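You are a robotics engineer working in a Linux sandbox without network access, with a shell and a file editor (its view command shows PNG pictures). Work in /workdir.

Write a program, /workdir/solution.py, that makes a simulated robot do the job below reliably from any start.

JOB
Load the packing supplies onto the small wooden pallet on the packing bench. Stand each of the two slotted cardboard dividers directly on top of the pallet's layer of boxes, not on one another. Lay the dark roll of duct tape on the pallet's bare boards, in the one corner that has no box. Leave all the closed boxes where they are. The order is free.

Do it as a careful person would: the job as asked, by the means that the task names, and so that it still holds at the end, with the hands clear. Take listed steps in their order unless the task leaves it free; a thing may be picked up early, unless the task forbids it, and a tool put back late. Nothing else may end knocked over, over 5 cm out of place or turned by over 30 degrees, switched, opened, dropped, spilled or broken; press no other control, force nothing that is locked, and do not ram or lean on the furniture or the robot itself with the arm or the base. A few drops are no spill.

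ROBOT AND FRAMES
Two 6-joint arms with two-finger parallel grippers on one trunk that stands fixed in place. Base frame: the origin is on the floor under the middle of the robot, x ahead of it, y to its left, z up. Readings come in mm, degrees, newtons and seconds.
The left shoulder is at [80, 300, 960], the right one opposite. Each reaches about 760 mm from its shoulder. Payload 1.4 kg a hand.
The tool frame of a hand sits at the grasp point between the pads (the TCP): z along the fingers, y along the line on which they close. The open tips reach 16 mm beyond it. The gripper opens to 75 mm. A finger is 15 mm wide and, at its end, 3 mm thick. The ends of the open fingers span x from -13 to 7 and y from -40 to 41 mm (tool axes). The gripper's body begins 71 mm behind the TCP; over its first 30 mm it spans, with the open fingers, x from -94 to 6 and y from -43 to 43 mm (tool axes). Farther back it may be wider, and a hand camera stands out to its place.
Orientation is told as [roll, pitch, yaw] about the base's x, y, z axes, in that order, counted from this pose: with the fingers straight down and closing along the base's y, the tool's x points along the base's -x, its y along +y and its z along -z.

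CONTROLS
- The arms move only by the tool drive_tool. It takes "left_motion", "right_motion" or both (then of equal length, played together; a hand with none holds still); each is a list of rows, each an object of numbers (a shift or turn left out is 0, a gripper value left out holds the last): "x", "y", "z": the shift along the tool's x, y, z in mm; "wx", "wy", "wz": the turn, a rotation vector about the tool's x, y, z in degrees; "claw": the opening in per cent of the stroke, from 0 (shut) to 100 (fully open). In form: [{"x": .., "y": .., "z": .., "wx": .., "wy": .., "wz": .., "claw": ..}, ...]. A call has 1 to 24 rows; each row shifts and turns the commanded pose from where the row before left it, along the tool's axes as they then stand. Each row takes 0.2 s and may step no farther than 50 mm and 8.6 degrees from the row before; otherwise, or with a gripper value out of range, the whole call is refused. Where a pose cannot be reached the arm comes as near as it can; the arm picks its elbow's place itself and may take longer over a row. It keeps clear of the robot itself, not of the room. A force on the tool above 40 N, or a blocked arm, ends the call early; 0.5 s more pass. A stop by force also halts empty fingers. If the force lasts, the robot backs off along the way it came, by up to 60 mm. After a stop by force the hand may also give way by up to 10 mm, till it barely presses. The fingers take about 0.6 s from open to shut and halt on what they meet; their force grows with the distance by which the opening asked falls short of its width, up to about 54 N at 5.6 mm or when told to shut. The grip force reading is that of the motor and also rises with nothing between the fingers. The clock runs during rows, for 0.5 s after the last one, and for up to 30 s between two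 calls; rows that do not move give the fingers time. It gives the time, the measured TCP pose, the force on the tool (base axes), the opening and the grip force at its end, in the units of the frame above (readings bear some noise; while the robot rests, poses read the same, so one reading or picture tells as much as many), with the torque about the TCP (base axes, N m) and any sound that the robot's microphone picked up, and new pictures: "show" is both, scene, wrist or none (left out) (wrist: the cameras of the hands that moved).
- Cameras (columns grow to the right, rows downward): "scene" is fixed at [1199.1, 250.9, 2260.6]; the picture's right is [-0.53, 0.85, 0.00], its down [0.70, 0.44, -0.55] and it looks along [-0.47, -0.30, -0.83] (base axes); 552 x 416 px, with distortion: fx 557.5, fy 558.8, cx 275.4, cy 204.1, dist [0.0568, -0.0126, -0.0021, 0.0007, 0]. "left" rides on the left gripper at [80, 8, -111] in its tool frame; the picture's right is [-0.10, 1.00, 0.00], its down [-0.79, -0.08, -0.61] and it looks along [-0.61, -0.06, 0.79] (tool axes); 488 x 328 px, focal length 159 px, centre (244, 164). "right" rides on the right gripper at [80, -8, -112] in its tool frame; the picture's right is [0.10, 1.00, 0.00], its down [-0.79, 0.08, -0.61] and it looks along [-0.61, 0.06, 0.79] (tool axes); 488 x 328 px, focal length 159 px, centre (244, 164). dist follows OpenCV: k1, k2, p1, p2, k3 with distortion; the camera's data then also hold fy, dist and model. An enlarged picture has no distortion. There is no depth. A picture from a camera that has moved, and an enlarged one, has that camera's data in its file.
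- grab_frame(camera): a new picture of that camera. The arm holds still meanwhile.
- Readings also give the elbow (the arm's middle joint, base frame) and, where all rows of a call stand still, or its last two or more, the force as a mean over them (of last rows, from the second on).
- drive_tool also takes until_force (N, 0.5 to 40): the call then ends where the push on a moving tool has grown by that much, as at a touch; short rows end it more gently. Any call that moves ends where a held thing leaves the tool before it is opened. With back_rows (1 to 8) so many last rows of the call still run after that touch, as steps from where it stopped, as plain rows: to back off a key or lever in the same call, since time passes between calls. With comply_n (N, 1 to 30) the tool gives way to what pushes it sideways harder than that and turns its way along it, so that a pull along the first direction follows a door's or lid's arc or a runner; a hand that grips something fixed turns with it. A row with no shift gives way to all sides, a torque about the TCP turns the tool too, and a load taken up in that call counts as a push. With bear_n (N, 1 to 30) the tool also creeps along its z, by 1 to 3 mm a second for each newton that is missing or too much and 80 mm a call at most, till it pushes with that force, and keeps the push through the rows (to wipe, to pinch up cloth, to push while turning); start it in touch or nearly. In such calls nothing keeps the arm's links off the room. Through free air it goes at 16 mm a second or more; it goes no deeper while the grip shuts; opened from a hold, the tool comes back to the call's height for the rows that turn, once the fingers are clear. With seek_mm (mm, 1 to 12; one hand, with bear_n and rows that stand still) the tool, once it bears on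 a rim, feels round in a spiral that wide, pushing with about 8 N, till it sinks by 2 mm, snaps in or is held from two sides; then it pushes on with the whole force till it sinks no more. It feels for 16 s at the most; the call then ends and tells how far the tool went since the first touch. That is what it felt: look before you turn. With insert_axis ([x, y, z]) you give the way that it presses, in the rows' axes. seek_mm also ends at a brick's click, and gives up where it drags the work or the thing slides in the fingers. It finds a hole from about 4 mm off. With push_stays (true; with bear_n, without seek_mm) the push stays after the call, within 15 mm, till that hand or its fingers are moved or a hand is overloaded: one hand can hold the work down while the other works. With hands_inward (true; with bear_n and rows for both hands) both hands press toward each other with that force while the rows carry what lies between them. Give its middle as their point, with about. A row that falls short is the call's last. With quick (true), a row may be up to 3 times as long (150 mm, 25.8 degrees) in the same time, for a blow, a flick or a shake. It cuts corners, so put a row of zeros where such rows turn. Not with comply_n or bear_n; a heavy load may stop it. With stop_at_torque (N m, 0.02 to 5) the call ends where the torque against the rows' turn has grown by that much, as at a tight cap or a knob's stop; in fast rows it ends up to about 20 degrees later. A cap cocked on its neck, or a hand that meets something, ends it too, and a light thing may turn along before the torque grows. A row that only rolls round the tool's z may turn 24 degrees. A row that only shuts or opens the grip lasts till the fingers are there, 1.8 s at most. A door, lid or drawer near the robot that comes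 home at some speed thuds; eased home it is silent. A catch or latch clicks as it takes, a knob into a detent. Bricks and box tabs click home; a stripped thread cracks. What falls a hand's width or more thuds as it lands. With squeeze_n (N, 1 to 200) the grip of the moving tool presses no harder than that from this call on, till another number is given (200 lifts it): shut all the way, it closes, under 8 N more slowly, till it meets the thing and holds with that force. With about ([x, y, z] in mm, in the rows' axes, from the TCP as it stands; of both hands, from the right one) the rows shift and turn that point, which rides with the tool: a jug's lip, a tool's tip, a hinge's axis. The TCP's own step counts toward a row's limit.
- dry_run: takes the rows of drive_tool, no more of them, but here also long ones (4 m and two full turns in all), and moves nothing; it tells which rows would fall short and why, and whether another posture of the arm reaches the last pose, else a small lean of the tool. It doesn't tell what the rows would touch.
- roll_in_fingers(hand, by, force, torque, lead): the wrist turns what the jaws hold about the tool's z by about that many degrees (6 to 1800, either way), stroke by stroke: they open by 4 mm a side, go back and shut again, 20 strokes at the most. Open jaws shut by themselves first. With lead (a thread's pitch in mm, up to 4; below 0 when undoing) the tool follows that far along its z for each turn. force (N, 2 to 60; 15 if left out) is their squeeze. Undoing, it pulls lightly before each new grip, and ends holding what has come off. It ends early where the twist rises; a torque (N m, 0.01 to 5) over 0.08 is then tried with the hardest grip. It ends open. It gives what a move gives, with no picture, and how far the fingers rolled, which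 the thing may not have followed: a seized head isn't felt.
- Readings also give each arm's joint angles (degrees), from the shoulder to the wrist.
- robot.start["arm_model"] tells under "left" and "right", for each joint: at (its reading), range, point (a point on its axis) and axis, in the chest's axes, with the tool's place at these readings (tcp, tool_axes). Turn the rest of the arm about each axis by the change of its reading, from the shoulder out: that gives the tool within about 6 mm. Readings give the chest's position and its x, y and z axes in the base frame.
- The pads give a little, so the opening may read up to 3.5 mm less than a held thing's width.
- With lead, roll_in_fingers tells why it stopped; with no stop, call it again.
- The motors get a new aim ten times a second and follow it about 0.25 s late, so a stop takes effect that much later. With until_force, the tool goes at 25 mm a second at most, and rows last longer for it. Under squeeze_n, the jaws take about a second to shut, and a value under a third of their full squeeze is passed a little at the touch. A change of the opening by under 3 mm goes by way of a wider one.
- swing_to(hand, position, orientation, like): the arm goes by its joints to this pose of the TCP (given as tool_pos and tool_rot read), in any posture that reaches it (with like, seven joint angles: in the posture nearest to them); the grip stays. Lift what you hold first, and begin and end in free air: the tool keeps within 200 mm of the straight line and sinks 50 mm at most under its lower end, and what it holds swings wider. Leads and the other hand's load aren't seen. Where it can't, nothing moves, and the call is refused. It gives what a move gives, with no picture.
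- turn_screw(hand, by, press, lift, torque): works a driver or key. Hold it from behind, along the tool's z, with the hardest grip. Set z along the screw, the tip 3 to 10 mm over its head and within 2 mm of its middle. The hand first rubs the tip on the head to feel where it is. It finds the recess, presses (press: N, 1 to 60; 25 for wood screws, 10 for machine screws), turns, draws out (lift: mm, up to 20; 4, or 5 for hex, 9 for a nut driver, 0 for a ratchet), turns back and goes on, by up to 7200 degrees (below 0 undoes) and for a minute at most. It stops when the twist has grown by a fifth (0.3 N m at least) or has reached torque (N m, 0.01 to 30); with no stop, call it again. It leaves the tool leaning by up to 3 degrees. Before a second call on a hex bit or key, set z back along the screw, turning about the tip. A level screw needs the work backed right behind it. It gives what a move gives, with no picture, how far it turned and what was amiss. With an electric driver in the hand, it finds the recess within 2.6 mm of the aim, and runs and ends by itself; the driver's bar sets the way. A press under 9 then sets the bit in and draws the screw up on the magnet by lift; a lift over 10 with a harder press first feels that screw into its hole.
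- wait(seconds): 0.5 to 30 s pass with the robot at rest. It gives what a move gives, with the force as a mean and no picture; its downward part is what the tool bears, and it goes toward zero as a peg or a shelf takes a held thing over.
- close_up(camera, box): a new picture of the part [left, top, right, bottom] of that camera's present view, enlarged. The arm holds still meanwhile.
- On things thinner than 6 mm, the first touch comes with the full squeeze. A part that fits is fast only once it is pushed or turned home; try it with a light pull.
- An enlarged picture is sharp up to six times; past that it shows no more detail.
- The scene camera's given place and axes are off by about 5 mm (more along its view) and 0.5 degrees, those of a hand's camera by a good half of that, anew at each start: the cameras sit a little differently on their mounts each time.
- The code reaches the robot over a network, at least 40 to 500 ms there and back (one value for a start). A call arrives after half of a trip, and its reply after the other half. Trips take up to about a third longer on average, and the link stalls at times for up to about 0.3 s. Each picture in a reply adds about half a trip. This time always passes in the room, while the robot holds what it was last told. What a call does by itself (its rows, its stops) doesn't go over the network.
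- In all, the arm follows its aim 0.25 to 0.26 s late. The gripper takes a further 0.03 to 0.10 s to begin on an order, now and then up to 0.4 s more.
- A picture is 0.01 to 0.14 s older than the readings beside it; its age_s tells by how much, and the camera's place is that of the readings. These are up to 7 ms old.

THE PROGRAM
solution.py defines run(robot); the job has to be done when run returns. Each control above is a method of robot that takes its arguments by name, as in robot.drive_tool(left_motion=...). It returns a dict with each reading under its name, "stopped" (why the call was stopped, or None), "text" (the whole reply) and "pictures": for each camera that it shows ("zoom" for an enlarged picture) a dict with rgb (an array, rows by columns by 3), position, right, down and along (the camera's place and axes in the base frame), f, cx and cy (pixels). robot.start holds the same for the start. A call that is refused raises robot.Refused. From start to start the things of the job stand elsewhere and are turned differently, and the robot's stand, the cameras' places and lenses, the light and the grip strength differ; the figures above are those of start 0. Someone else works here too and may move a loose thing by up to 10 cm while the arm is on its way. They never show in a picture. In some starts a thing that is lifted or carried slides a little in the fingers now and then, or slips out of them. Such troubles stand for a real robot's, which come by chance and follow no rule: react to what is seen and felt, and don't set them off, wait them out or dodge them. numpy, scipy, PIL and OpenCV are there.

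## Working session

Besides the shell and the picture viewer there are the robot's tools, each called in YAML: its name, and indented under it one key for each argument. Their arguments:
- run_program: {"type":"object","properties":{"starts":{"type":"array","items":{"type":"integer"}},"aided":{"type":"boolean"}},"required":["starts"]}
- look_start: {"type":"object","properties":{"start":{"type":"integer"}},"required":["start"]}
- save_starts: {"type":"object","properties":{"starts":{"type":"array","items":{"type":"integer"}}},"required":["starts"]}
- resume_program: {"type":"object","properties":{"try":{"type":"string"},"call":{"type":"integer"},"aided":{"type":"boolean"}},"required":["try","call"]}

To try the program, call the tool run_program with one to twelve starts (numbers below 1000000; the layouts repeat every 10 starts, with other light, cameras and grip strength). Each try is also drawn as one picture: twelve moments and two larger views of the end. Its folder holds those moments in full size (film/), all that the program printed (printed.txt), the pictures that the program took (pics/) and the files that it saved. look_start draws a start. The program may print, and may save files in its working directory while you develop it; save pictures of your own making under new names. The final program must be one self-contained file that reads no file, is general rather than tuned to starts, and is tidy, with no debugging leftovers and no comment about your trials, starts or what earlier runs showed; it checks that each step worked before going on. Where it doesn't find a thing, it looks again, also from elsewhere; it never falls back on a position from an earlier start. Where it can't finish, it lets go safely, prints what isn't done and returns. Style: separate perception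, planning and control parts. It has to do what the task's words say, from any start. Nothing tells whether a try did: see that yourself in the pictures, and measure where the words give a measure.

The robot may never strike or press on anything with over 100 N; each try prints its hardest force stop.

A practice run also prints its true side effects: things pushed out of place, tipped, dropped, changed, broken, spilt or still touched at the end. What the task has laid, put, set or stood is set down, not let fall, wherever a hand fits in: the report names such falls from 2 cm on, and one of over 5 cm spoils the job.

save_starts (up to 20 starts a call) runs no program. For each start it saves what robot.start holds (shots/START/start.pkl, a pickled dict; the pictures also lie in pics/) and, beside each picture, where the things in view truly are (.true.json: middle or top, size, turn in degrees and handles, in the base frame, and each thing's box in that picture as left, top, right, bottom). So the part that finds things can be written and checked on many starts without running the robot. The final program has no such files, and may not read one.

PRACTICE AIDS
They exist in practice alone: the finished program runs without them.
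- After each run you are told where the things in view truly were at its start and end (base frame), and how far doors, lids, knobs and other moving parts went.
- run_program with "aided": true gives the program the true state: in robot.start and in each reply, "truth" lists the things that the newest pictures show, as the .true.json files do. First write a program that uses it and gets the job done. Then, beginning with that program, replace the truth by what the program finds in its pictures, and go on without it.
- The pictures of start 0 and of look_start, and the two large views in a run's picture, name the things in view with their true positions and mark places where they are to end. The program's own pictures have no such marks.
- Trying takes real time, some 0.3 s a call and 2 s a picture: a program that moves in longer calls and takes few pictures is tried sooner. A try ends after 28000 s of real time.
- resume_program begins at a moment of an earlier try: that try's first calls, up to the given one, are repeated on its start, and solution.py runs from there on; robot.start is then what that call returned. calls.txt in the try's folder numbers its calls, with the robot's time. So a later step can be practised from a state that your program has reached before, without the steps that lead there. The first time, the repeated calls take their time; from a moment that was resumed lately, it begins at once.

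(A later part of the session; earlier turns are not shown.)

```bash
cd /workdir && sed -n 420,860p solution.py
```

```text
        response = np.choose(self.kind[:, None], edge_responses(sample, self.flank))
        left, here, right = response[:, :-2], response[:, 1:-1], response[:, 2:]
        strength = np.where((here >= left) & (here > right), here ** 2 / (here ** 2 + 0.07 ** 2), 0)
        vertex = 0.5 * (right - left) / np.maximum(2 * here - left - right, 1e-6)
        return strength, offsets[1:-1] + np.clip(vertex, -0.5, 0.5)


@dataclass
class Fit:
    pose: Pose
    support: float  # share of the visible outline that the pictures bear out, beyond chance
    extent: float   # weight of the outline's pieces that are in view

    def good(self, least=0.55):
        return self.support > least and self.extent > 12


def best_of(fits, least=0.55):
    """The best of the fits that have this much support, or None."""
    return max((fit for fit in fits if fit.good(least)), key=lambda fit: fit.support, default=None)


class Fitter:
    """Finds the pose near a guess at which a shape's outline lies on the edges in some pictures.

    A pose is told as a move: so many of each twist about the pivot, from the guess.
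    """

    def __init__(self, shape, guess, views, twists, solids=(), pivot=None):
        self.shape, self.guess, self.views, self.solids = shape, guess, views, solids
        self.twists = np.linalg.qr(twists, mode="r")
        self.pivot = guess(shape.height * Z) if pivot is None else pivot

    def best(self):
        fits = [(self._polish(move), move) for move in self._search()]
        nothing = Fit(self.guess, 0.0, 0.0), 0.0
        return max(fits, key=lambda pair: pair[0].support - 0.004 * np.square(pair[1]).sum(), default=nothing)[0]

    def _pose(self, move):
        twist = move @ self.twists
        return self.guess.turned(twist[:3], self.pivot).shifted(twist[3:])

    def _outlines(self, pose, border=2):
        outlines = [Outline(self.shape, pose, view, self.solids, border) for view in self.views]
        return [outline for outline in outlines if len(outline.points) >= 6]

    def _search(self, count=4):
        """A few distinct moves that lay the outline near edges, by a narrowing random search."""
        outlines, rng, size = self._outlines(self.guess, -30), np.random.default_rng(0), len(self.twists)
        if not outlines:
            return []
        maps = [edge_maps(outline.view.image, np.median(outline.flank)) for outline in outlines]
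        slope = np.vstack([outline.slope(self.twists, self.pivot) for outline in outlines])
        metric, weight = slope.T @ slope / len(slope), sum(outline.weight.sum() for outline in outlines)
        moves = 1.3 * rng.standard_normal((8000, size))
        for blur in np.geomspace(np.clip(np.sqrt(metric.trace()) / 5, 1.5, 8), 1.0, 6):
            score = sum(o.overlap(m, moves @ self.twists, self.pivot, blur) for o, m in zip(outlines, maps)) / weight
            ranked, best = moves[np.argsort(0.004 * (moves ** 2).sum(1) - score)], []
            while len(ranked) and len(best) < 20:
                best.append(ranked[0])
                apart = ranked - ranked[0]
                ranked = ranked[((apart @ metric) * apart).sum(1) > max(blur, 2.5) ** 2]
            spread = np.linalg.cholesky(np.linalg.inv(metric * size / (1.5 * blur) ** 2 + 3 * np.eye(size)))
            moves = np.vstack([best, np.repeat(best, 100, 0) + rng.standard_normal((100 * len(best), size)) @ spread.T])
        return best[:count]

    def _polish(self, move):
        """The fit that least squares on the nearest edges reach from a move."""
        for blurs in ((3.0, 2.5, 2.0), (2.0, 1.5, 1.2), (1.2, 1.0, 1.0), ()):
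            outlines = self._outlines(self._pose(move))
            if not outlines:
                return Fit(self.guess, 0.0, 0.0)
            strength, offset = (np.vstack(part) for part in zip(*(outline.crossings() for outline in outlines)))
            slope = np.vstack([o.slope(self.twists, self.pivot + move @ self.twists[:, 3:]) for o in outlines])
            weight, step = np.concatenate([outline.weight for outline in outlines]), np.zeros(len(move))
            for blur in blurs:
                pull = strength * np.exp(-0.5 * ((offset - (slope @ step)[:, None]) / blur) ** 2)
                target = np.take_along_axis(offset, pull.argmax(1)[:, None], 1)[:, 0]
                weighted = slope.T * weight * pull.max(1)
                step = np.linalg.solve(weighted @ slope + 0.5 * np.eye(len(move)), weighted @ target - 0.5 * move)
            move = move + step
        borne, *beside = (np.average((strength * np.exp(-0.5 * ((offset - shift) / 1.3) ** 2)).max(1), weights=weight)
                          for shift in (0, -11, -8, -5, 5, 8, 11))
        return Fit(self._pose(move), (borne - np.mean(beside)) / (1 - np.mean(beside)), weight.sum())


def candidates(shape, view, foot, area, count, known=(), cell=4.0, yaw_step=4.0):
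    """Likely upright poses of a shape with its origin at height `foot`, found by the edges of its top.

    Gives pairs of score and pose. `area` is [[x, y], [x, y]], two corners of where its middle may be.
    The edges of the known things don't count.
    """
    pad = int(np.linalg.norm(middles(shape.top)[:, :2], axis=1).max() / cell) + 2
    xs, ys = (np.arange(low - pad * cell, high + pad * cell, cell / 2) for low, high in zip(*area))
    grid = np.stack([*np.meshgrid(xs, ys), np.full((len(ys), len(xs)), foot + shape.height)], -1)
    maps = edge_maps(view.sample(view.project(grid)), 1.5 + shape.line_width / cell) * view.unexplained(grid, known)
    kinds = shape.top[:, 6].astype(int)
    near = {kind: [widened(each, 1.0)[::2, ::2].copy() for each in maps[kind]] for kind in set(kinds)}
    rows, columns = len(ys[::2]) - 2 * pad, len(xs[::2]) - 2 * pad
    best, best_yaw = np.full((rows, columns), -1.0), np.zeros((rows, columns))
    for yaw in np.arange(-shape.symmetry / 2, shape.symmetry / 2, yaw_step) if shape.symmetry else [0.0]:
        turned = Pose.upright([0, 0, 0], yaw)
        spots = np.rint(turned(middles(shape.top))[:, :2] / cell).astype(int) + pad
        score = sum(near[kind][way][j:j + rows, i:i + columns] for (i, j), kind, way
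                    in zip(spots, kinds, way_of(turned(shape.top[:, 3:6] - shape.top[:, :3])))) / len(spots)
        best_yaw[score > best] = yaw
        best = np.maximum(best, score)
    found = []
    for _ in range(count):
        j, i = np.unravel_index(best.argmax(), best.shape)
        found.append((best[j, i], Pose.upright([xs[2 * (i + pad)], ys[2 * (j + pad)], foot], best_yaw[j, i])))
        best[max(j - 6, 0):j + 7, max(i - 6, 0):i + 7] = -1
    return found


# ======================================================================================
# Perception: what stands where
# ======================================================================================

DIVIDER_SHAPE, TAPE_SHAPE = DividerShape(), TapeShape()
WORK_AREA = [[280, -750], [1050, 750]]


@dataclass(eq=False)
class Thing:
    shape: object
    pose: Pose = None   # where it was last known to be
    seen: bool = False  # whether the last look bore that out
    tries: int = 0      # how often a hand has gone for it

    @property
    def name(self):
        return self.shape.name

    def solids(self):
        return self.shape.solids(self.pose) if self.pose else []

    def bears(self, other):
        if not other.seen:
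            return False
        offset = other.pose.p - self.pose(self.shape.height * Z)
        return abs(offset[2]) < 25 and np.linalg.norm(offset) < 130


def solids_of(things, without=None):
    return [solid for thing in things if thing is not without for solid in thing.solids()]


class Pallet:
    """The pallet with its layer of boxes, and the bench that it stands on."""

    def __init__(self, shape, pose):
        self.shape, self.pose = shape, pose

    @property
    def top(self):
        return self.pose.p[2]

    @property
    def boards(self):
        return self.top - BOX[2]

    @property
    def bench(self):
        return self.boards - PALLET[2]

    @property
    def corner(self):
        """The middle of the free corner, on the boards."""
        return self.pose([*(self.shape.free * BOX_PITCH), -BOX[2]])

    def boxes(self):
        """The layer as two overlapping blocks that leave out the free corner."""
        free, outer = np.array(self.shape.free), BOX_PITCH + BOX[:2] / 2
        ends = (np.where(np.arange(2) == axis, BOX[:2] / 2, outer) * free for axis in (0, 1))
        return [block(self.pose, [*(-outer * free), -BOX[2]], [*end, 0]) for end in ends]

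    def solids(self):
        x, y, _ = PALLET / 2
        under = self.bench - self.top
        bench = block(self.pose, [-x - 50, -1500, under - 60], [1200, 1500, under])
        return self.boxes() + [block(self.pose, [-x, -y, under], [x, y, -BOX[2]]), bench]

    def margin_on_layer(self, pose):
        """How far inside the layer's outline a divider's foot is."""
        points = pose(DIVIDER_SHAPE.foot)
        return -np.min([Block(box.pose, box.half + 1e3 * Z).distance(points) for box in self.boxes()], 0).max()

    def off_gaps(self, pose):
        """How far a divider's long panel is from lying along a gap between the boxes, into which it could sink."""
        ends = self.pose.local(pose(DIVIDER[1] / 2 * np.array([Y, -Y])))[:, :2]
        return min(np.abs(ends - side * BOX_PITCH / 2).max(0).min() for side in (-1, 1))

    def holds(self, thing):
        """Whether a thing was seen to rest where the job wants it."""
        if not thing.seen or thing.pose.tilt > 6:
            return False
        if thing.shape is DIVIDER_SHAPE:
            return abs(thing.pose.p[2] - self.top) < 15 and self.margin_on_layer(thing.pose) > 0
        off = np.abs((thing.pose.p - self.corner) @ self.pose.R)
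        return bool((off < [22, 45, 15]).all())


class Camera:
    """The scene camera, or the camera of a hand."""

    def __init__(self, link, hand=None):
        self.link, self.hand, self.name = link, hand, hand.side if hand else "scene"
        self.correction = ORIGIN            # takes the camera from its stated place to its true one
        self.sure = 0.68 if hand else 0.58  # the support from which a thing counts as found
        self.whole = None

    def look(self):
        if self.hand:
            self.link.call("wait", seconds=0.5)
        picture = self.link.call("grab_frame", camera=self.name)["pictures"][self.name]
        if self.hand:
            self.correction = self.hand.pose @ self.hand.read.inverse()
        self.whole = View(picture, self.correction)
        return self.whole

    def close_up(self, points, margin):
        """A new, enlarged picture of some points, with `margin` mm round them."""
        window = self.whole.window(points, margin * self.whole.focal[0] / max(self.whole.depth(points).mean(), 50))
        return View(self.link.call("close_up", camera=self.name, box=window)["pictures"]["zoom"], self.correction)


class Eyes:
    """Finds the pallet and the things, and tells the arms where they truly are."""

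    def __init__(self, link, hands):
        self.hands, self.scene = hands, Camera(link)
        self.on = {hand: Camera(link, hand) for hand in hands}

    def _arms(self, camera):
        return [hand.fingers() if hand is camera.hand else hand.body() for hand in self.hands]

    def _layer_near(self, guesses, twists):
        """The shape and the fit of the layer that the scene camera bears out best, near any of these guesses."""
        fits = [(shape, Fitter(shape, guess, [self.scene.whole], twists, self._arms(self.scene)).best())
                for shape in map(LayerShape, product((-1, 1), repeat=2)) for guess in guesses]
        return max(fits, key=lambda pair: pair[1].support * pair[1].good(0.0))

    def find_pallet(self, hand=None):
        """The pallet, or None; a hand's camera may lead the search. Levels the scene camera by the layer of boxes."""
        self.scene.look()
        searched = self.on[hand].look() if hand else self.scene.whole
        found = [candidates(LayerShape(), searched, top, WORK_AREA, 1, cell=6.0, yaw_step=3.0)[0]
                 for top in range(870, 1300, 40)]
        guesses = [pose for _, pose in sorted(found, key=lambda pair: -pair[0])[:6 if hand else 1]]
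        shape, fit = self._layer_near(guesses, freedom(15, 25, 2, 0))
        if not fit.good(0.8):  # it may lie a box off
            guesses = [fit.pose @ Pose.upright([*(step * BOX_PITCH), 0]) for step in product((-1, 0, 1), repeat=2)]
            shape, fit = self._layer_near(guesses, freedom(4, 6, 0.5, 0))
        if not fit.good():
            return None
        views = [self.scene.close_up(fit.pose(shape.points[shape.points[:, 1] * side > -20]), 15) for side in (-1, 1)]
        fit = Fitter(shape, fit.pose, views, freedom(4, 8, 0.5, 0.4), self._arms(self.scene)).best()
        if not fit.good():
            return None
        level = Pose.upright(fit.pose.p, fit.pose.yaw)
        self.scene.correction = level @ fit.pose.inverse() @ self.scene.correction
        return Pallet(shape, level)

    def tie(self, hand, pallet, doubt):
        """Makes a hand's camera and the scene camera, which may be `doubt` mm off, agree on the pallet."""
        layer = Thing(pallet.shape, pallet.pose)
        if not self.follow(hand, layer, [], freedom(doubt, doubt, 0.3, 0.2)):
            return False
        shift = layer.pose.p - pallet.pose.p
        self.scene.correction, pallet.pose = self.scene.correction.shifted(shift), pallet.pose.shifted(shift)
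        return True

    def _measure(self, camera, shape, guess, twists, solids, pivot=None, margin=25):
        """Fits a shape in a close-up."""
        if camera.whole.shows(guess(shape.points)).mean() < 0.4:
            return Fit(guess, 0.0, 0.0)
        view = camera.close_up(guess(shape.points), margin)
        fit = Fitter(shape, guess, [view], twists, [*solids, *self._arms(camera)], pivot).best()
        return fit

    def _search(self, camera, shape, feet, solids, known):
        """The pose of an upright thing of this shape, at any of these heights and not a known one, or None."""
        view, yaw = camera.whole, 2.0 if shape.symmetry else 0.0
        found = [pair for foot in feet for pair in candidates(shape, view, foot, WORK_AREA, 3, known)]
        fits = [Fitter(shape, pose, [view], freedom(5, 3, yaw, 0), [*solids, *self._arms(camera)]).best()
                for _, pose in sorted(found, key=lambda pair: -pair[0])[:6]]
        fits = [self._measure(camera, shape, fit.pose, freedom(4, 6, yaw, 1.5), solids)
                for fit in sorted(fits, key=lambda fit: -fit.support)[:3] if fit.good(0.35)]
        fit = best_of(fits, camera.sure)
        return fit and fit.pose

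    def survey(self, pallet, things, hand=None):
        """Looks for each thing that isn't marked as seen: first where it was, then everywhere."""
        camera = self.on[hand] if hand else self.scene
        camera.look()
        for thing in things:
            if thing.pose and not thing.seen:
                solids = pallet.boxes() + solids_of(things, thing)
                fit = self._measure(camera, thing.shape, thing.pose, freedom(7, 5, 3, 2), solids)
                if fit.good(camera.sure):
                    thing.pose, thing.seen = fit.pose, True
        for thing in things:
            if thing.seen:
                continue
            seen = [other for other in things if other.seen]
            alike = [other for other in seen if other.shape is thing.shape]
            if any(abs(other.pose.p[2] - pallet.bench - DIVIDER[2]) < 20 for other in alike):
                pose = alike[0].pose.shifted(-DIVIDER[2] * Z)  # only a divider can bear another at that height
            else:
                feet = [pallet.bench, pallet.bench + BOX[2], pallet.top]
                feet += [pallet.bench + DIVIDER[2]] * (thing.shape is DIVIDER_SHAPE)
                pose = self._search(camera, thing.shape, feet, pallet.boxes() + solids_of(seen), seen)
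            if pose:
                thing.pose, thing.seen = pose, True

    def _sight(self, hand, shape, guess, twists, solids=()):
        """Fits a shape in the newest picture of a hand's camera."""
        camera = self.on[hand]
        fit = Fitter(shape, guess, [camera.whole], twists, [*solids, *self._arms(camera)], hand.pose.p).best()
        return fit

    def _still_there(self, thing, solids):
        self.scene.look()
        fit = self._measure(self.scene, thing.shape, thing.pose, freedom(5, 4, 2, 1), solids)
        return fit.good() and fit.pose.distance_to(thing.pose) < 15

    def follow(self, hand, thing, solids, doubt=freedom(5, 5, 1.5, 0.4)):
        """Looks at a resting thing from a hand and corrects the poses of both. False if it isn't there."""
        self.on[hand].look()
        fit = self._sight(hand, thing.shape, thing.pose, np.vstack([hand.doubt(), doubt]), solids)
        if not fit.good(0.5) or (fit.pose.distance_to(thing.pose) > 18 and not self._still_there(thing, solids)):
            return False
        from_hand = hand.pose.inverse() @ fit.pose
        if not hand.learn(fit.pose.twist_to(thing.pose, hand.pose.p), doubt):
            return False
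        thing.pose = hand.pose @ from_hand
        return True

    def in_fingers(self, hand, shape, held, solids):
        """How a thing lies in the fingers now: its pose in the tool frame, or None.

        If it has swung so far that it blinds the hand's camera, the scene camera tells the angle.
        """
        guesses, twists = [hand.pose @ swung(held, angle) for angle in (0, *shape.swings)], freedom(7, 7, 6, 6)
        self.on[hand].look()
        fits = [self._sight(hand, shape, guesses[0], twists)]
        if not fits[0].good(0.7):
            fits += [self._sight(hand, shape, guess, twists) for guess in guesses[1:]]
        fit = best_of(fits)
        if fit:
            return hand.pose.inverse() @ fit.pose
        self.scene.look()
        fits = [self._measure(self.scene, shape, guess, twists, solids, hand.pose.p, 40) for guess in guesses]
        fit = best_of(fits, 0.5)
        return fit and swung(held, turn_vector(hand.pose.R.T @ fit.pose.R @ held.R.T)[1])

    def locate_load(self, hand, shape, held, solids, trust):
        """Finds a held thing with the scene camera and corrects the hand's pose by this share of the error."""
        guess, doubt = hand.pose @ held, freedom(3, 3, 1, 1)
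        self.scene.look()
        fit = self._measure(self.scene, shape, guess, np.vstack([hand.doubt() / 1.5, doubt]), solids, hand.pose.p, 40)
        return fit.good(0.5) and hand.learn(trust * guess.twist_to(fit.pose, hand.pose.p), doubt / 2)


# ======================================================================================
# Planning: the arm and its paths
# ======================================================================================

LEAST_BEND = np.radians(10)  # the arm's own control falters with a straighter elbow


def six(joints):
    """The six joints that an arm has, of the seven that readings list."""
    return np.delete(np.array(joints, float), 2, axis=0)


def tool_axes(heading, pitch):
    """Tool axes with the fingers swung `pitch` up from straight down toward `heading`, closing level."""
    return turn(heading * Z) @ turn(-pitch * Y) @ FINGERS_DOWN


class Arm:
    """Closed-form kinematics: a yaw joint, three pitch joints, a sideways joint and a roll joint."""

    def __init__(self, start, side):
        model = start["arm_model"][side]
        points, axes = six(model["point"]) + start["chest position"], six(model["axis"])
        tcp = np.array(model["tcp"]) + start["chest position"]
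        tool = Rotation.from_matrix(np.array(model["tool_axes"]).T).as_matrix()
        wrist = points[4] + axes[4] * ((points[5] - points[4]) @ axes[4])
        self.base = np.array([*points[0, :2], points[1, 2]])
        self.lengths = np.linalg.norm(np.diff([self.base, *points[1:4], wrist], axis=0), axis=1)
        self.offset = (tcp - wrist) @ tool
        self.low, self.high = six(model["range"]).T
        angles = self._angles(tcp, tool)[0]
        left = turn(angles[0] * Z) @ Y
        sideways = np.cross(wrist - points[3], left)
        self.sign = np.sign(np.einsum("jk,jk->j", axes, [Z, left, left, left, sideways, tool[:, 2]]))
        self.zero = six(model["at"]) - self.sign * angles
        self.camera = Pose(tcp, tool).local(start["pictures"][side]["position"])

    def _angles(self, p, R):
        lead, upper, fore, link = self.lengths
        wrist = p - R @ self.offset - self.base
        heading = np.arctan2(wrist[..., 1], wrist[..., 0])
        ahead = np.stack([np.cos(heading), np.sin(heading), 0 * heading], -1)
        z = R[..., 2]
        pitch = np.arctan2((z * ahead).sum(-1), z[..., 2])
        pitch = np.where(pitch < -np.pi / 2, pitch + 2 * np.pi, pitch)
        sideways = np.arcsin(np.clip((z * np.cross(Z, ahead)).sum(-1), -1, 1))
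        x = np.cos(pitch)[..., None] * ahead - np.sin(pitch)[..., None] * Z
        roll = np.arctan2((R[..., 0] * np.cross(z, x)).sum(-1), (R[..., 0] * x).sum(-1))
        out = np.linalg.norm(wrist[..., :2], axis=-1) - lead - link * np.sin(pitch)
        up = wrist[..., 2] - link * np.cos(pitch)
        span = np.hypot(out, up)
        bend = np.arccos(np.clip((span ** 2 - upper ** 2 - fore ** 2) / (2 * upper * fore), -1, np.cos(LEAST_BEND)))
        shoulder = np.arctan2(out, up) - np.arctan2(fore * np.sin(bend), upper + fore * np.cos(bend))
        angles = np.stack([heading, shoulder, bend, pitch - shoulder - bend, sideways, roll], -1)
        return np.degrees(angles), (upper + fore) * np.cos(LEAST_BEND / 2) - span

    def solve(self, p, R):
        """Joint angles for poses, or for the nearest in reach, and the slack left of reach (mm) and range (degrees)."""
        angles, spare = self._angles(p, R)
        joints = self.zero + self.sign * angles
        return joints, np.minimum(spare, np.minimum(joints - self.low, self.high - joints).min(-1))

    def joints(self, pose):
        return self.solve(pose.p, pose.R)[0]

    def chain(self, joints):
        """Shoulder, elbow, wrist pitch joint and wrist, the tool's place and its axes."""
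        angles = np.radians((joints - self.zero) * self.sign)[..., None]
        heading, sideways, roll = angles[..., 0, :], angles[..., 4, :], angles[..., 5, :]
        ahead = np.cos(heading) * X + np.sin(heading) * Y
        pitches = np.cumsum(angles[..., 1:4, :], axis=-2)
        ways = np.sin(pitches) * ahead[..., None, :] + np.cos(pitches) * Z
        links = np.concatenate([ahead[..., None, :], ways], -2) * self.lengths[:, None]
        points = self.base + np.cumsum(links, axis=-2)
        z = np.cos(sideways) * ways[..., 2, :] + np.sin(sideways) * np.cross(Z, ahead)
        x = np.cos(pitches[..., 2, :]) * ahead - np.sin(pitches[..., 2, :]) * Z
```

```bash
cd /workdir && sed -n 860,1270p solution.py
```

```text
        x = np.cos(pitches[..., 2, :]) * ahead - np.sin(pitches[..., 2, :]) * Z
        x = np.cos(roll) * x + np.sin(roll) * np.cross(z, x)
        R = np.stack([x, np.cross(z, x), z], -1)
        return points, points[..., 3, :] + R @ self.offset, R

    def pose(self, joints):
        return Pose(*self.chain(joints)[1:])

    def sweep(self, start, end, step, turn_step):
        """Postures from one to another, evenly spaced so that the tool's steps are no larger than these."""
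        _, p, R = self.chain(np.linspace(start, end, 9))
        shifts, turns = np.diff(p, axis=0), turn_vector(R[1:] @ np.swapaxes(R[:-1], 1, 2))
        longest = np.linalg.norm([shifts / step, turns / turn_step], axis=-1).max()
        return np.linspace(start, end, int(8 * longest) + 2)

    def twists(self, joints):
        """For each joint, the twist about the tool's place that one degree of it makes."""
        pose = self.pose(joints)
        return np.array([10 * pose.twist_to(self.pose(joints + nudge), pose.p) for nudge in np.eye(6) / 10])

    def hand_balls(self, opening):
        """Fingers, gripper body, wrist and camera as rows of place in the tool frame and radius."""
        finger = [[-3, 2, 10, 6], [-4, 4, -4, 9], [-8, 6, -20, 12], [-13, 8, -38, 16], [-18, 10, -58, 20]]
        balls = [[x, side * (opening / 2 + y), z, r] for x, y, z, r in finger for side in (-1, 1)]
        balls += [[x, y, -84, 20] for x in (-12, -45, -78) for y in (-32, 0, 32)]
        balls += [[-44, 0, -125, 34], [-44, 0, -166, 38], [-100, 0, -166, 38], [*self.camera, 16], [40, 0, -125, 12]]
        return np.array(balls, float)

    def body(self, joints, opening):
        """The arm with its hand as spheres, for one posture or for each of many."""
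        points, p, R = self.chain(joints)
        shares = np.linspace(0, 1, 6)[1:, None]
        links = [points[..., k:k + 1, :] * (1 - shares) + points[..., k + 1:k + 2, :] * shares for k in (0, 1)]
        hand = self.hand_balls(opening)
        centres = np.concatenate([*links, p[..., None, :] + hand[:, :3] @ np.swapaxes(R, -1, -2)], -2)
        return Balls(centres, np.concatenate([np.full(10, 42.0), hand[:, 3]]))


class Space:
    """Where one arm may move: among these solids, with this opening and perhaps a load (points in the tool frame).

    A way is a list of postures; on each leg between two of them all joints turn evenly.
    `hazard` tells for places of the load how bad it would be to lose it there.
    """

    def __init__(self, arm, solids, opening, load=None, hazard=None):
        self.arm, self.solids, self.opening, self.hazard = arm, solids, opening, hazard
        self.load = np.zeros((0, 3)) if load is None else load
        self.rng = np.random.default_rng(0)

    def gaps(self, joints):
        """For one posture or each of many, how far each part of the arm and the load is from the nearest solid."""
        body, (_, p, R) = self.arm.body(joints, self.opening), self.arm.chain(joints)
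        points = np.concatenate([body.centres, p[..., None, :] + self.load @ np.swapaxes(R, -1, -2)], -2)
        radii = np.concatenate([body.radii, np.zeros(len(self.load))])
        return np.min([solid.distance(points) for solid in self.solids], 0) - radii

    def room(self, poses):
        """The least slack and the least gap of the arm at these poses; no gap if one is out of reach."""
        joints, slack = self.arm.solve(np.array([pose.p for pose in poses]), np.array([pose.R for pose in poses]))
        return slack.min(), self.gaps(joints).min() if slack.min() > 0 else 0.0

    def passable(self, way):
        return self._clear(way, self._test(way[0], way[-1], 15.0))

    def route(self, start, goal):
        """A clear way from one posture to another, or None."""
        for margin in (35.0, 20.0, 10.0):
            free = self._test(start, goal, margin)
            way = [start, goal] if self._clear([start, goal], free) else self._connect(start, goal, free)
            if way:
                return self._improve(way, free)
        return None

    def _test(self, start, goal, margin):
        """A test for postures: `margin` off all solids, or toward the way's ends as far off as these are."""
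        ends = [(self.arm.pose(joints).p, self.gaps(joints)) for joints in (start, goal)]
        growth = np.r_[np.full(len(ends[0][1]) - len(self.load), 0.12), np.full(len(self.load), 0.3)]

        def free(joints):
            p, least = self.arm.chain(joints)[1], margin
            for place, gaps in ends:
                away = np.linalg.norm(p - place, axis=1)
                least = np.minimum(least, gaps - 2 + growth * np.maximum(away - 25, 0)[:, None])
            return (self.gaps(joints) >= least).all(1)
        return free

    def _clear(self, way, free):
        return all(free(self.arm.sweep(a, b, 15.0, 4.0)).all() for a, b in zip(way, way[1:]))

    def _cost(self, start, end):
        """How long and how hazardous a leg is, or each of many."""
        _, p, R = self.arm.chain(np.linspace(start, end, 5))
        length = np.linalg.norm(np.diff(p, axis=0), axis=-1).sum(0) + np.linalg.norm(end - start, axis=-1)
        hazard = self.hazard(p + R @ self.load.mean(0)).mean(0) if self.hazard else 0.0
        return (40 + length) * (1 + hazard)

    def _near(self, joints, scale, rise=0.0):
        """Random postures near these, as far as they are well in reach; a load stays as level as it is."""
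        _, p, R = self.arm.chain(joints)
        spread = scale * self.rng.normal([0, 0, rise, 0, 0], [80, 70, 70, 12, 12], (len(joints), 5))
        R = turn(spread[:, 3:4] * Z) @ R @ turn(spread[:, 4:] * Y * (len(self.load) == 0))
        joints, slack = self.arm.solve(p + spread[:, :3], R)
        return joints[slack > 6]

    def _connect(self, start, goal, free):
        """A cheap way by random stops (A*, testing each leg only when it comes up), or None."""
        shares, scales = self.rng.uniform([-0.2, 0.3], [1.2, 1.3], (4000, 2)).T[..., None]
        stops = self._near(start + np.clip(shares, 0, 1) * (goal - start), scales, rise=80.0)
        stops = stops[free(stops)]
        spaced = np.sort(np.unique(self.arm.chain(stops)[1] // 45, axis=0, return_index=True)[1])
        stops = np.vstack([start, goal, stops[spaced[:300]]])
        to_goal, queue, reached = self._cost(stops, goal), [(0.0, 0.0, [0])], set()
        while queue:
            _, cost, way = heapq.heappop(queue)
            if way[-1] in reached or not self._clear(stops[way[-2:]], free):
                continue
            if way[-1] == 1:
                return list(stops[way])
            reached.add(way[-1])
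            costs = cost + self._cost(stops[way[-1]], stops)
            for k in {1, *np.argsort(costs)[:30]} - reached:
                heapq.heappush(queue, (costs[k] + to_goal[k] * (k != 1), costs[k], way + [k]))
        return None

    def _improve(self, way, free):
        """Drops the stops that a way can do without, and shifts the others while that makes it cheaper."""
        for scale in (0.5, 0.3, 0.3, 0.15, 0.15):
            for k in range(len(way) - 2, 0, -1):
                before, after = way[k - 1], way[k + 1]
                stops = np.vstack([way[k], self._near(np.tile(way[k], (40, 1)), scale)])
                costs = self._cost(before, stops) + self._cost(stops, after)
                if self._cost(before, after) < costs[0] and self._clear([before, after], free):
                    del way[k]
                    continue
                better = [stops[i] for i in np.argsort(costs) if costs[i] < costs[0]]
                way[k] = next((stop for stop in better if self._clear([before, stop, after], free)), way[k])
        return way


# ======================================================================================
# Planning: grips and places
# ======================================================================================

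HOVER = {"divider": 46.0, "tape": 65.0}     # how high over its place a carried thing arrives
FLATTEST_PINCH = 73.0                       # a roll that asks for a flatter hand is drawn nearer first
FINGER_CORNER = np.array([7.0, 0.0, 16.0])  # the corner of a fingertip that is lowest when the tool leans forward


@dataclass
class Stage:
    """A pose of the tool in a thing's frame, how near the hand has to come to it, and in what strides."""
    pose: Pose
    within: float
    stride: float


@dataclass
class Grip:
    """A way to hold a thing; the poses are the tool's, in the thing's frame."""
    stages: list    # the hand looks from each, and shuts at the last
    then: Pose      # where it goes next
    opening: float  # while it approaches
    widths: tuple   # least and greatest opening while it holds
    cost: float

    @property
    def pose(self):
        return self.stages[-1].pose

    @property
    def pitch(self):
        return 180 - self.pose.tilt


def divider_grips():
    """Pinches of a panel's free end, near its top, from the side."""
    ends = [(np.array([side * DIVIDER[0] / 2, cross]), 90 + 90 * side, 0.0)
            for side in (-1, 1) for cross in (-CROSS_PANEL_Y, CROSS_PANEL_Y)]
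    ends += [(np.array([0, side * DIVIDER[1] / 2]), -90 * side, 8.0) for side in (-1, 1)]
    for end, heading, cost in ends:
        ahead = turn(heading * Z) @ X
        for depth, height, extra in ((53, 120, 0), (42, 118, 3), (30, 118, 9), (20, 108, 15)):
            for pitch in range(50, 96, 5):
                pose = Pose(np.array([*end, height]) + depth * ahead, tool_axes(heading, pitch))
                stages = [Stage(pose.shifted(-(depth + 85) * ahead + 30 * Z), 25, 30),
                          Stage(pose.shifted(-(depth + 32) * ahead), 6, 30), Stage(pose, 2.5, 25)]
                yield Grip(stages, pose.shifted(28 * Z), 60.0, (0.2, 5.0), cost + extra + 0.1 * abs(pitch - 75))


def dip_stages(frame, corner, pitch):
    """Stages that dip the fingertips' lowest corner into a roll, at this point of a frame that faces the roll."""
    pose = frame @ Pose(np.array(corner), tool_axes(0, pitch)) @ Pose(-FINGER_CORNER, np.eye(3))
    ahead, dip = frame.R[:, 0], TAPE_HEIGHT - corner[2]
    return [Stage(pose.shifted(-75 * ahead + 95 * Z), 25, 30), Stage(pose.shifted(-20 * ahead + (dip + 22) * Z), 6, 30),
            Stage(pose.shifted((dip + 7) * Z), 3, 15), Stage(pose, 2.2, 9)]


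def tape_grips(heading, deepest=18.0, chord=42.0):
    """Pinches of the roll's wall at its left or right, as steep as reach allows.

    One finger dips into the hole, as deep as lets it take up only `chord` of the hole's width.
    """
    for pitch in range(30, 84, 2):
        slope = np.radians(pitch)
        dip = min(deepest, chord * np.sin(slope) * np.cos(slope))
        behind, before = dip * np.tan(slope), min(dip / np.tan(slope), 15 * np.cos(slope))
        inner = np.sqrt(HOLE_RADIUS ** 2 - ((behind + before) / 2) ** 2)
        for side in (-1, 1):
            for swing in (0, -8, 8):
                frame = Pose.upright([0, 0, 0], heading + swing)
                corner = [(behind - before) / 2, side * (inner + TAPE_RADIUS) / 2, TAPE_HEIGHT - dip]
                stages = dip_stages(frame, corner, pitch)
                lifted = stages[-1].pose.shifted(frame([-8, 0, 28]))
                yield Grip(stages, lifted, 58.0, (12.0, 36.0), 0.5 * pitch + 0.05 * abs(swing) + 0.5 * side)


def tape_hooks(heading, pull=32.0, play=4.0):
    """Ways to draw a far roll nearer: the shut fingers dip into its hole and pull at the near rim."""
    frame = Pose.upright([0, 0, 0], heading)
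    for pitch in range(60, 80, 2):
        for dip in (9.0, 7.0, 5.0):
            corner = [dip * np.tan(np.radians(pitch)) + play - HOLE_RADIUS, 0, TAPE_HEIGHT - dip]
            stages = dip_stages(frame, corner, pitch)
            pulled = stages[-1].pose.shifted(frame([-pull - play, 0, 0]))
            yield Grip(stages, pulled, 0.0, (-5.0, 5.0), 0.5 * pitch - dip)


@dataclass
class Hold:
    """A thing in a hand."""
    hand: object
    thing: Thing
    grip: Grip
    held: Pose  # the thing's pose in the tool frame

    @property
    def pose(self):
        return self.hand.pose @ self.held

    @property
    def swing(self):
        """How far the thing has swung down in the fingers, beyond what a level hand makes up for."""
        return max(min(self.grip.pose.tilt, 92) - self.held.inverse().tilt, 0)

    def envelope(self):
        """Points in the tool frame that the thing takes up, or would if it swung; those may come nearer to things."""
        points, up = self.thing.shape.points, 15 * self.held.R[:, 2]
        foot = points[points[:, 2] == 0]
        swings = [swung(self.held, angle - self.swing)(foot) + up for angle in self.thing.shape.swings]
        return np.vstack([self.held(points), *swings])

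    def over(self, place, height=0.0):
        """The tool pose that holds the thing's lowest point so high over where it is to rest.

        A thing that has swung down stays a little tilted, or the hand's camera would meet the boxes.
        """
        tool, points = place @ swung(self.held, -self.swing / 3).inverse(), self.thing.shape.points
        hanging = tool(self.held(points))
        return tool.shifted((place(points) - hanging)[hanging[:, 2].argmin()] + height * Z)

    def arrival(self, place):
        return self.over(place, HOVER[self.thing.name])


@dataclass
class Move:
    hand: object
    grip: Grip
    place: Pose = None  # none if the thing is only drawn nearer


class Planner:
    """Chooses the hand, the grip and the place for a thing."""

    def __init__(self, hands, pallet, things):
        self.hands, self.pallet, self.things = hands, pallet, things
        self.stands = []   # what the tape was found lying on
        self.side = 1.0    # the end of the pallet at which the supplies wait
        self.known = 320   # how far from the pallet's middle the bench is known at that end

    def note_supplies(self):
        """Notes on which side the supplies wait, and the box that the tape lies on."""
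        waiting = [thing for thing in self.things if thing.seen and not self.pallet.holds(thing)]
        if waiting:
            self.known = 800
            self.side = np.sign(sum(self.pallet.pose.local(thing.pose.p)[1] for thing in waiting))
        for thing in waiting:
            raised = thing.pose.p[2] - self.pallet.bench
            if thing.shape is TAPE_SHAPE and abs(raised - BOX[2]) < 25 and not self.stands:
                x, y, _ = BOX / 2 + [15, 50, 0]
                self.stands = [block(Pose(thing.pose.p, self.pallet.pose.R), [-x, -y, -raised], [x, y, 0])]

    def solids(self, hand, without=None):
        """All that a hand has to keep clear of."""
        plate, mast = block(ORIGIN, [-120, -450, 800], [130, 450, 890]), block(ORIGIN, [-50, -30, 800], [10, 30, 2000])
        unknown = block(self.pallet.pose, [-230, self.side * self.known, -210], [1200, self.side * 1500, 130])
        return [plate, mast, unknown, *self.pallet.solids(), *self.stands, *solids_of(self.things, without),
                *(other.body() for other in self.hands if other is not hand)]

    def hazard(self, points):
        """How bad it would be to lose a thing at these points: worse high up, and near the bench's edge."""
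        inside = self.pallet.pose.local(points)[..., 0] + PALLET[0] / 2
        return ((points[..., 2] - self.pallet.bench) / 100) ** 2 + np.maximum(90 - inside, 0) / 15

    def _grips(self, hand, thing, pose, for_tape=tape_grips):
        """The grips that a hand can make on a thing in this pose, best first."""
        heading = bearing(pose.p - hand.arm.base) - pose.yaw
        space, usable = Space(hand.arm, self.solids(hand, thing), 60.0), []
        for grip in for_tape(heading) if thing.shape is TAPE_SHAPE else divider_grips():
            slack, gap = space.room([pose @ grip.then, *(pose @ stage.pose for stage in grip.stages)])
            if slack > 2 and gap > 3:
                usable.append((grip.cost - min(slack, 9) - 0.1 * min(slack, 25) - 0.3 * min(gap, 20), grip))
        return [grip for _, grip in sorted(usable, key=lambda pair: pair[0])]

    def _layer_places(self, thing, least_margin=8.0):
        """Places for a divider on the boxes, best first; the first divider goes to one end, best the far one."""
        placed = solids_of([other for other in self.things
                            if other.shape is DIVIDER_SHAPE and self.pallet.holds(other)], thing)
        places = []
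        for yaw, x, y in product((0, 90, -15, 15, -30, 30, -45, 45), range(-100, 101, 20), range(-200, 201, 10)):
            pose = self.pallet.pose @ Pose.upright([x, y, 0], yaw)
            margin, points = self.pallet.margin_on_layer(pose), pose(middles(DIVIDER_SHAPE.top) - 20 * Z)
            gap = min((solid.distance(points).min() for solid in placed), default=99)
            if margin > least_margin and gap > 25 and self.pallet.off_gaps(pose) > 20:
                room = 0.0 if placed else 0.1 * abs(y) - 0.05 * self.side * y
                places.append((min(margin, 26) + 0.4 * min(gap, 70) + room - 0.2 * abs(yaw) - 0.03 * abs(x), pose))
        return [pose for _, pose in sorted(places, key=lambda pair: -pair[0])]

    def _stopovers(self, thing, taker):
        """Places to leave a thing at for the other hand: on the bench beside the pallet, or at the layer's edge."""
        solids, places = self.solids(taker, thing), []
        near = 105 if thing.shape is DIVIDER_SHAPE else 130
        for y, x in product(range(390, 640, 30), range(-near, 1, 30)):
            pose = self.pallet.pose @ Pose.upright([x, self.side * y, self.pallet.bench - self.pallet.top])
            points = pose(thing.shape.points * [1, 1, 0.5] + 40 * Z)
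            if min(solid.distance(points).min() for solid in solids) > 25 and self._grips(taker, thing, pose):
                places.append(pose)
        return places + (self._layer_places(thing, -25.0) if thing.shape is DIVIDER_SHAPE else [])

    def goals(self, thing):
        if thing.shape is DIVIDER_SHAPE:
            return self._layer_places(thing)
        off_boxes = self.pallet.pose.R @ [*np.multiply(self.pallet.shape.free, [4, 7]), 0]
        return [Pose(self.pallet.corner + off_boxes, self.pallet.pose.R)]

    def place_for(self, hold, places, spare=0.0):
        """The first of these places, turned as suits the hand, at which it can set down what it holds, or None."""
        arm, tools = hold.hand.arm, (hold.over(ORIGIN), hold.arrival(ORIGIN))
        space = Space(arm, self.solids(hold.hand, hold.thing), 50.0)
        spins = turn(np.arange(0, 360, hold.thing.shape.symmetry or 5)[:, None] * Z)
        R = np.reshape([place.R for place in places], (-1, 1, 3, 3)) @ spins
        p = np.reshape([place.p for place in places], (-1, 1, 3)) + [R @ tool.p for tool in tools]
        joints, slack = arm.solve(p, R @ tools[0].R)
        askew, slack = np.abs(wrap(bearing(R @ tools[0].R[:, 2]) - bearing(p[0] - arm.base))), slack.min(0)
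        in_reach = np.flatnonzero((slack > 6 + spare).any(1))
        for k in in_reach[::len(in_reach) // 60 + 1]:
            gap = space.gaps(joints[:, k]).min((0, 2))
            usable = (slack[k] > 6 + spare) & (gap > 3 + spare)
            if usable.any():
                merit = np.minimum(slack[k], 20) + np.minimum(gap, 25) - 0.2 * askew[k]
                return Pose(places[k].p, R[k, np.where(usable, merit, -np.inf).argmax()])
        return None

    def choices(self, hold, place):
        """Lists of places for a held thing: the planned one, others that serve, then any to take it up again from."""
        yield from ([place], [place])
        yield from (self.goals(hold.thing) for _ in range(2))
        yield self._stopovers(hold.thing, hold.hand) + [hold.thing.pose]

    def _move_to(self, hand, thing, grips, places, spare=0.0):
        for grip in grips:
            place = self.place_for(Hold(hand, thing, grip, grip.pose.inverse()), places, spare)
            if place:
                return Move(hand, grip, place)
        return None

    def _draw_nearer(self, hand, thing, grips):
        """A pull for a roll that is too far for a deep pinch, if it still lies well on its box; else None."""
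        if thing.shape is not TAPE_SHAPE or any(grip.pitch < FLATTEST_PINCH for grip in grips):
            return None
        if not any(np.linalg.norm(stand.pose(stand.half * Z) - thing.pose.p) < 15 for stand in self.stands):
            return None
        return next((Move(hand, hook) for hook in self._grips(hand, thing, thing.pose, tape_hooks)), None)

    def _moves(self, thing, hands):
        grips, goals = {hand: self._grips(hand, thing, thing.pose) for hand in hands}, self.goals(thing)
        ends = np.array([pose.p for pose in (thing.pose, *goals[:1])])
        hands = sorted(hands, key=lambda hand: np.linalg.norm(ends - hand.arm.base, axis=1).max())
        if thing.tries <= 2:
            yield from (self._draw_nearer(hand, thing, sum(grips.values(), [])) for hand in hands)
        yield from (self._move_to(hand, thing, grips[hand][:30], goals[:8]) for hand in hands)
        yield from (self._move_to(hand, thing, grips[hand][::2], goals, spare=8.0) for hand in hands)
        for hand, other in permutations(self.hands):
            if grips.get(hand):
                yield self._move_to(hand, thing, grips[hand][::2], self._stopovers(thing, other))

    def plan(self, thing, hands):
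        """A move of one of these hands that brings a thing to its goal or a step toward it, or None."""
        return next(filter(None, self._moves(thing, hands)), None)


# ======================================================================================
# Control
# ======================================================================================

STROKE = 75.0
JOINT_DOUBT = np.array([1.2, 1.0, 1.2, 3.0, 2.2, 2.5])  # how far the joints may truly be from their readings
FRICTION = np.array([0.2, 0.7, 0.4, 0.45, 0.2, 0.25])   # how far a joint trails its command while it moves
MOST_SAG = np.array([1.5, 3.0, 2.5, 5.5, 3.0, 3.0])     # how far weight may hold a joint off its command
FINE_JOINTS = [0, 3, 4, 5]                              # shoulder and elbow stick and jump; these don't
```

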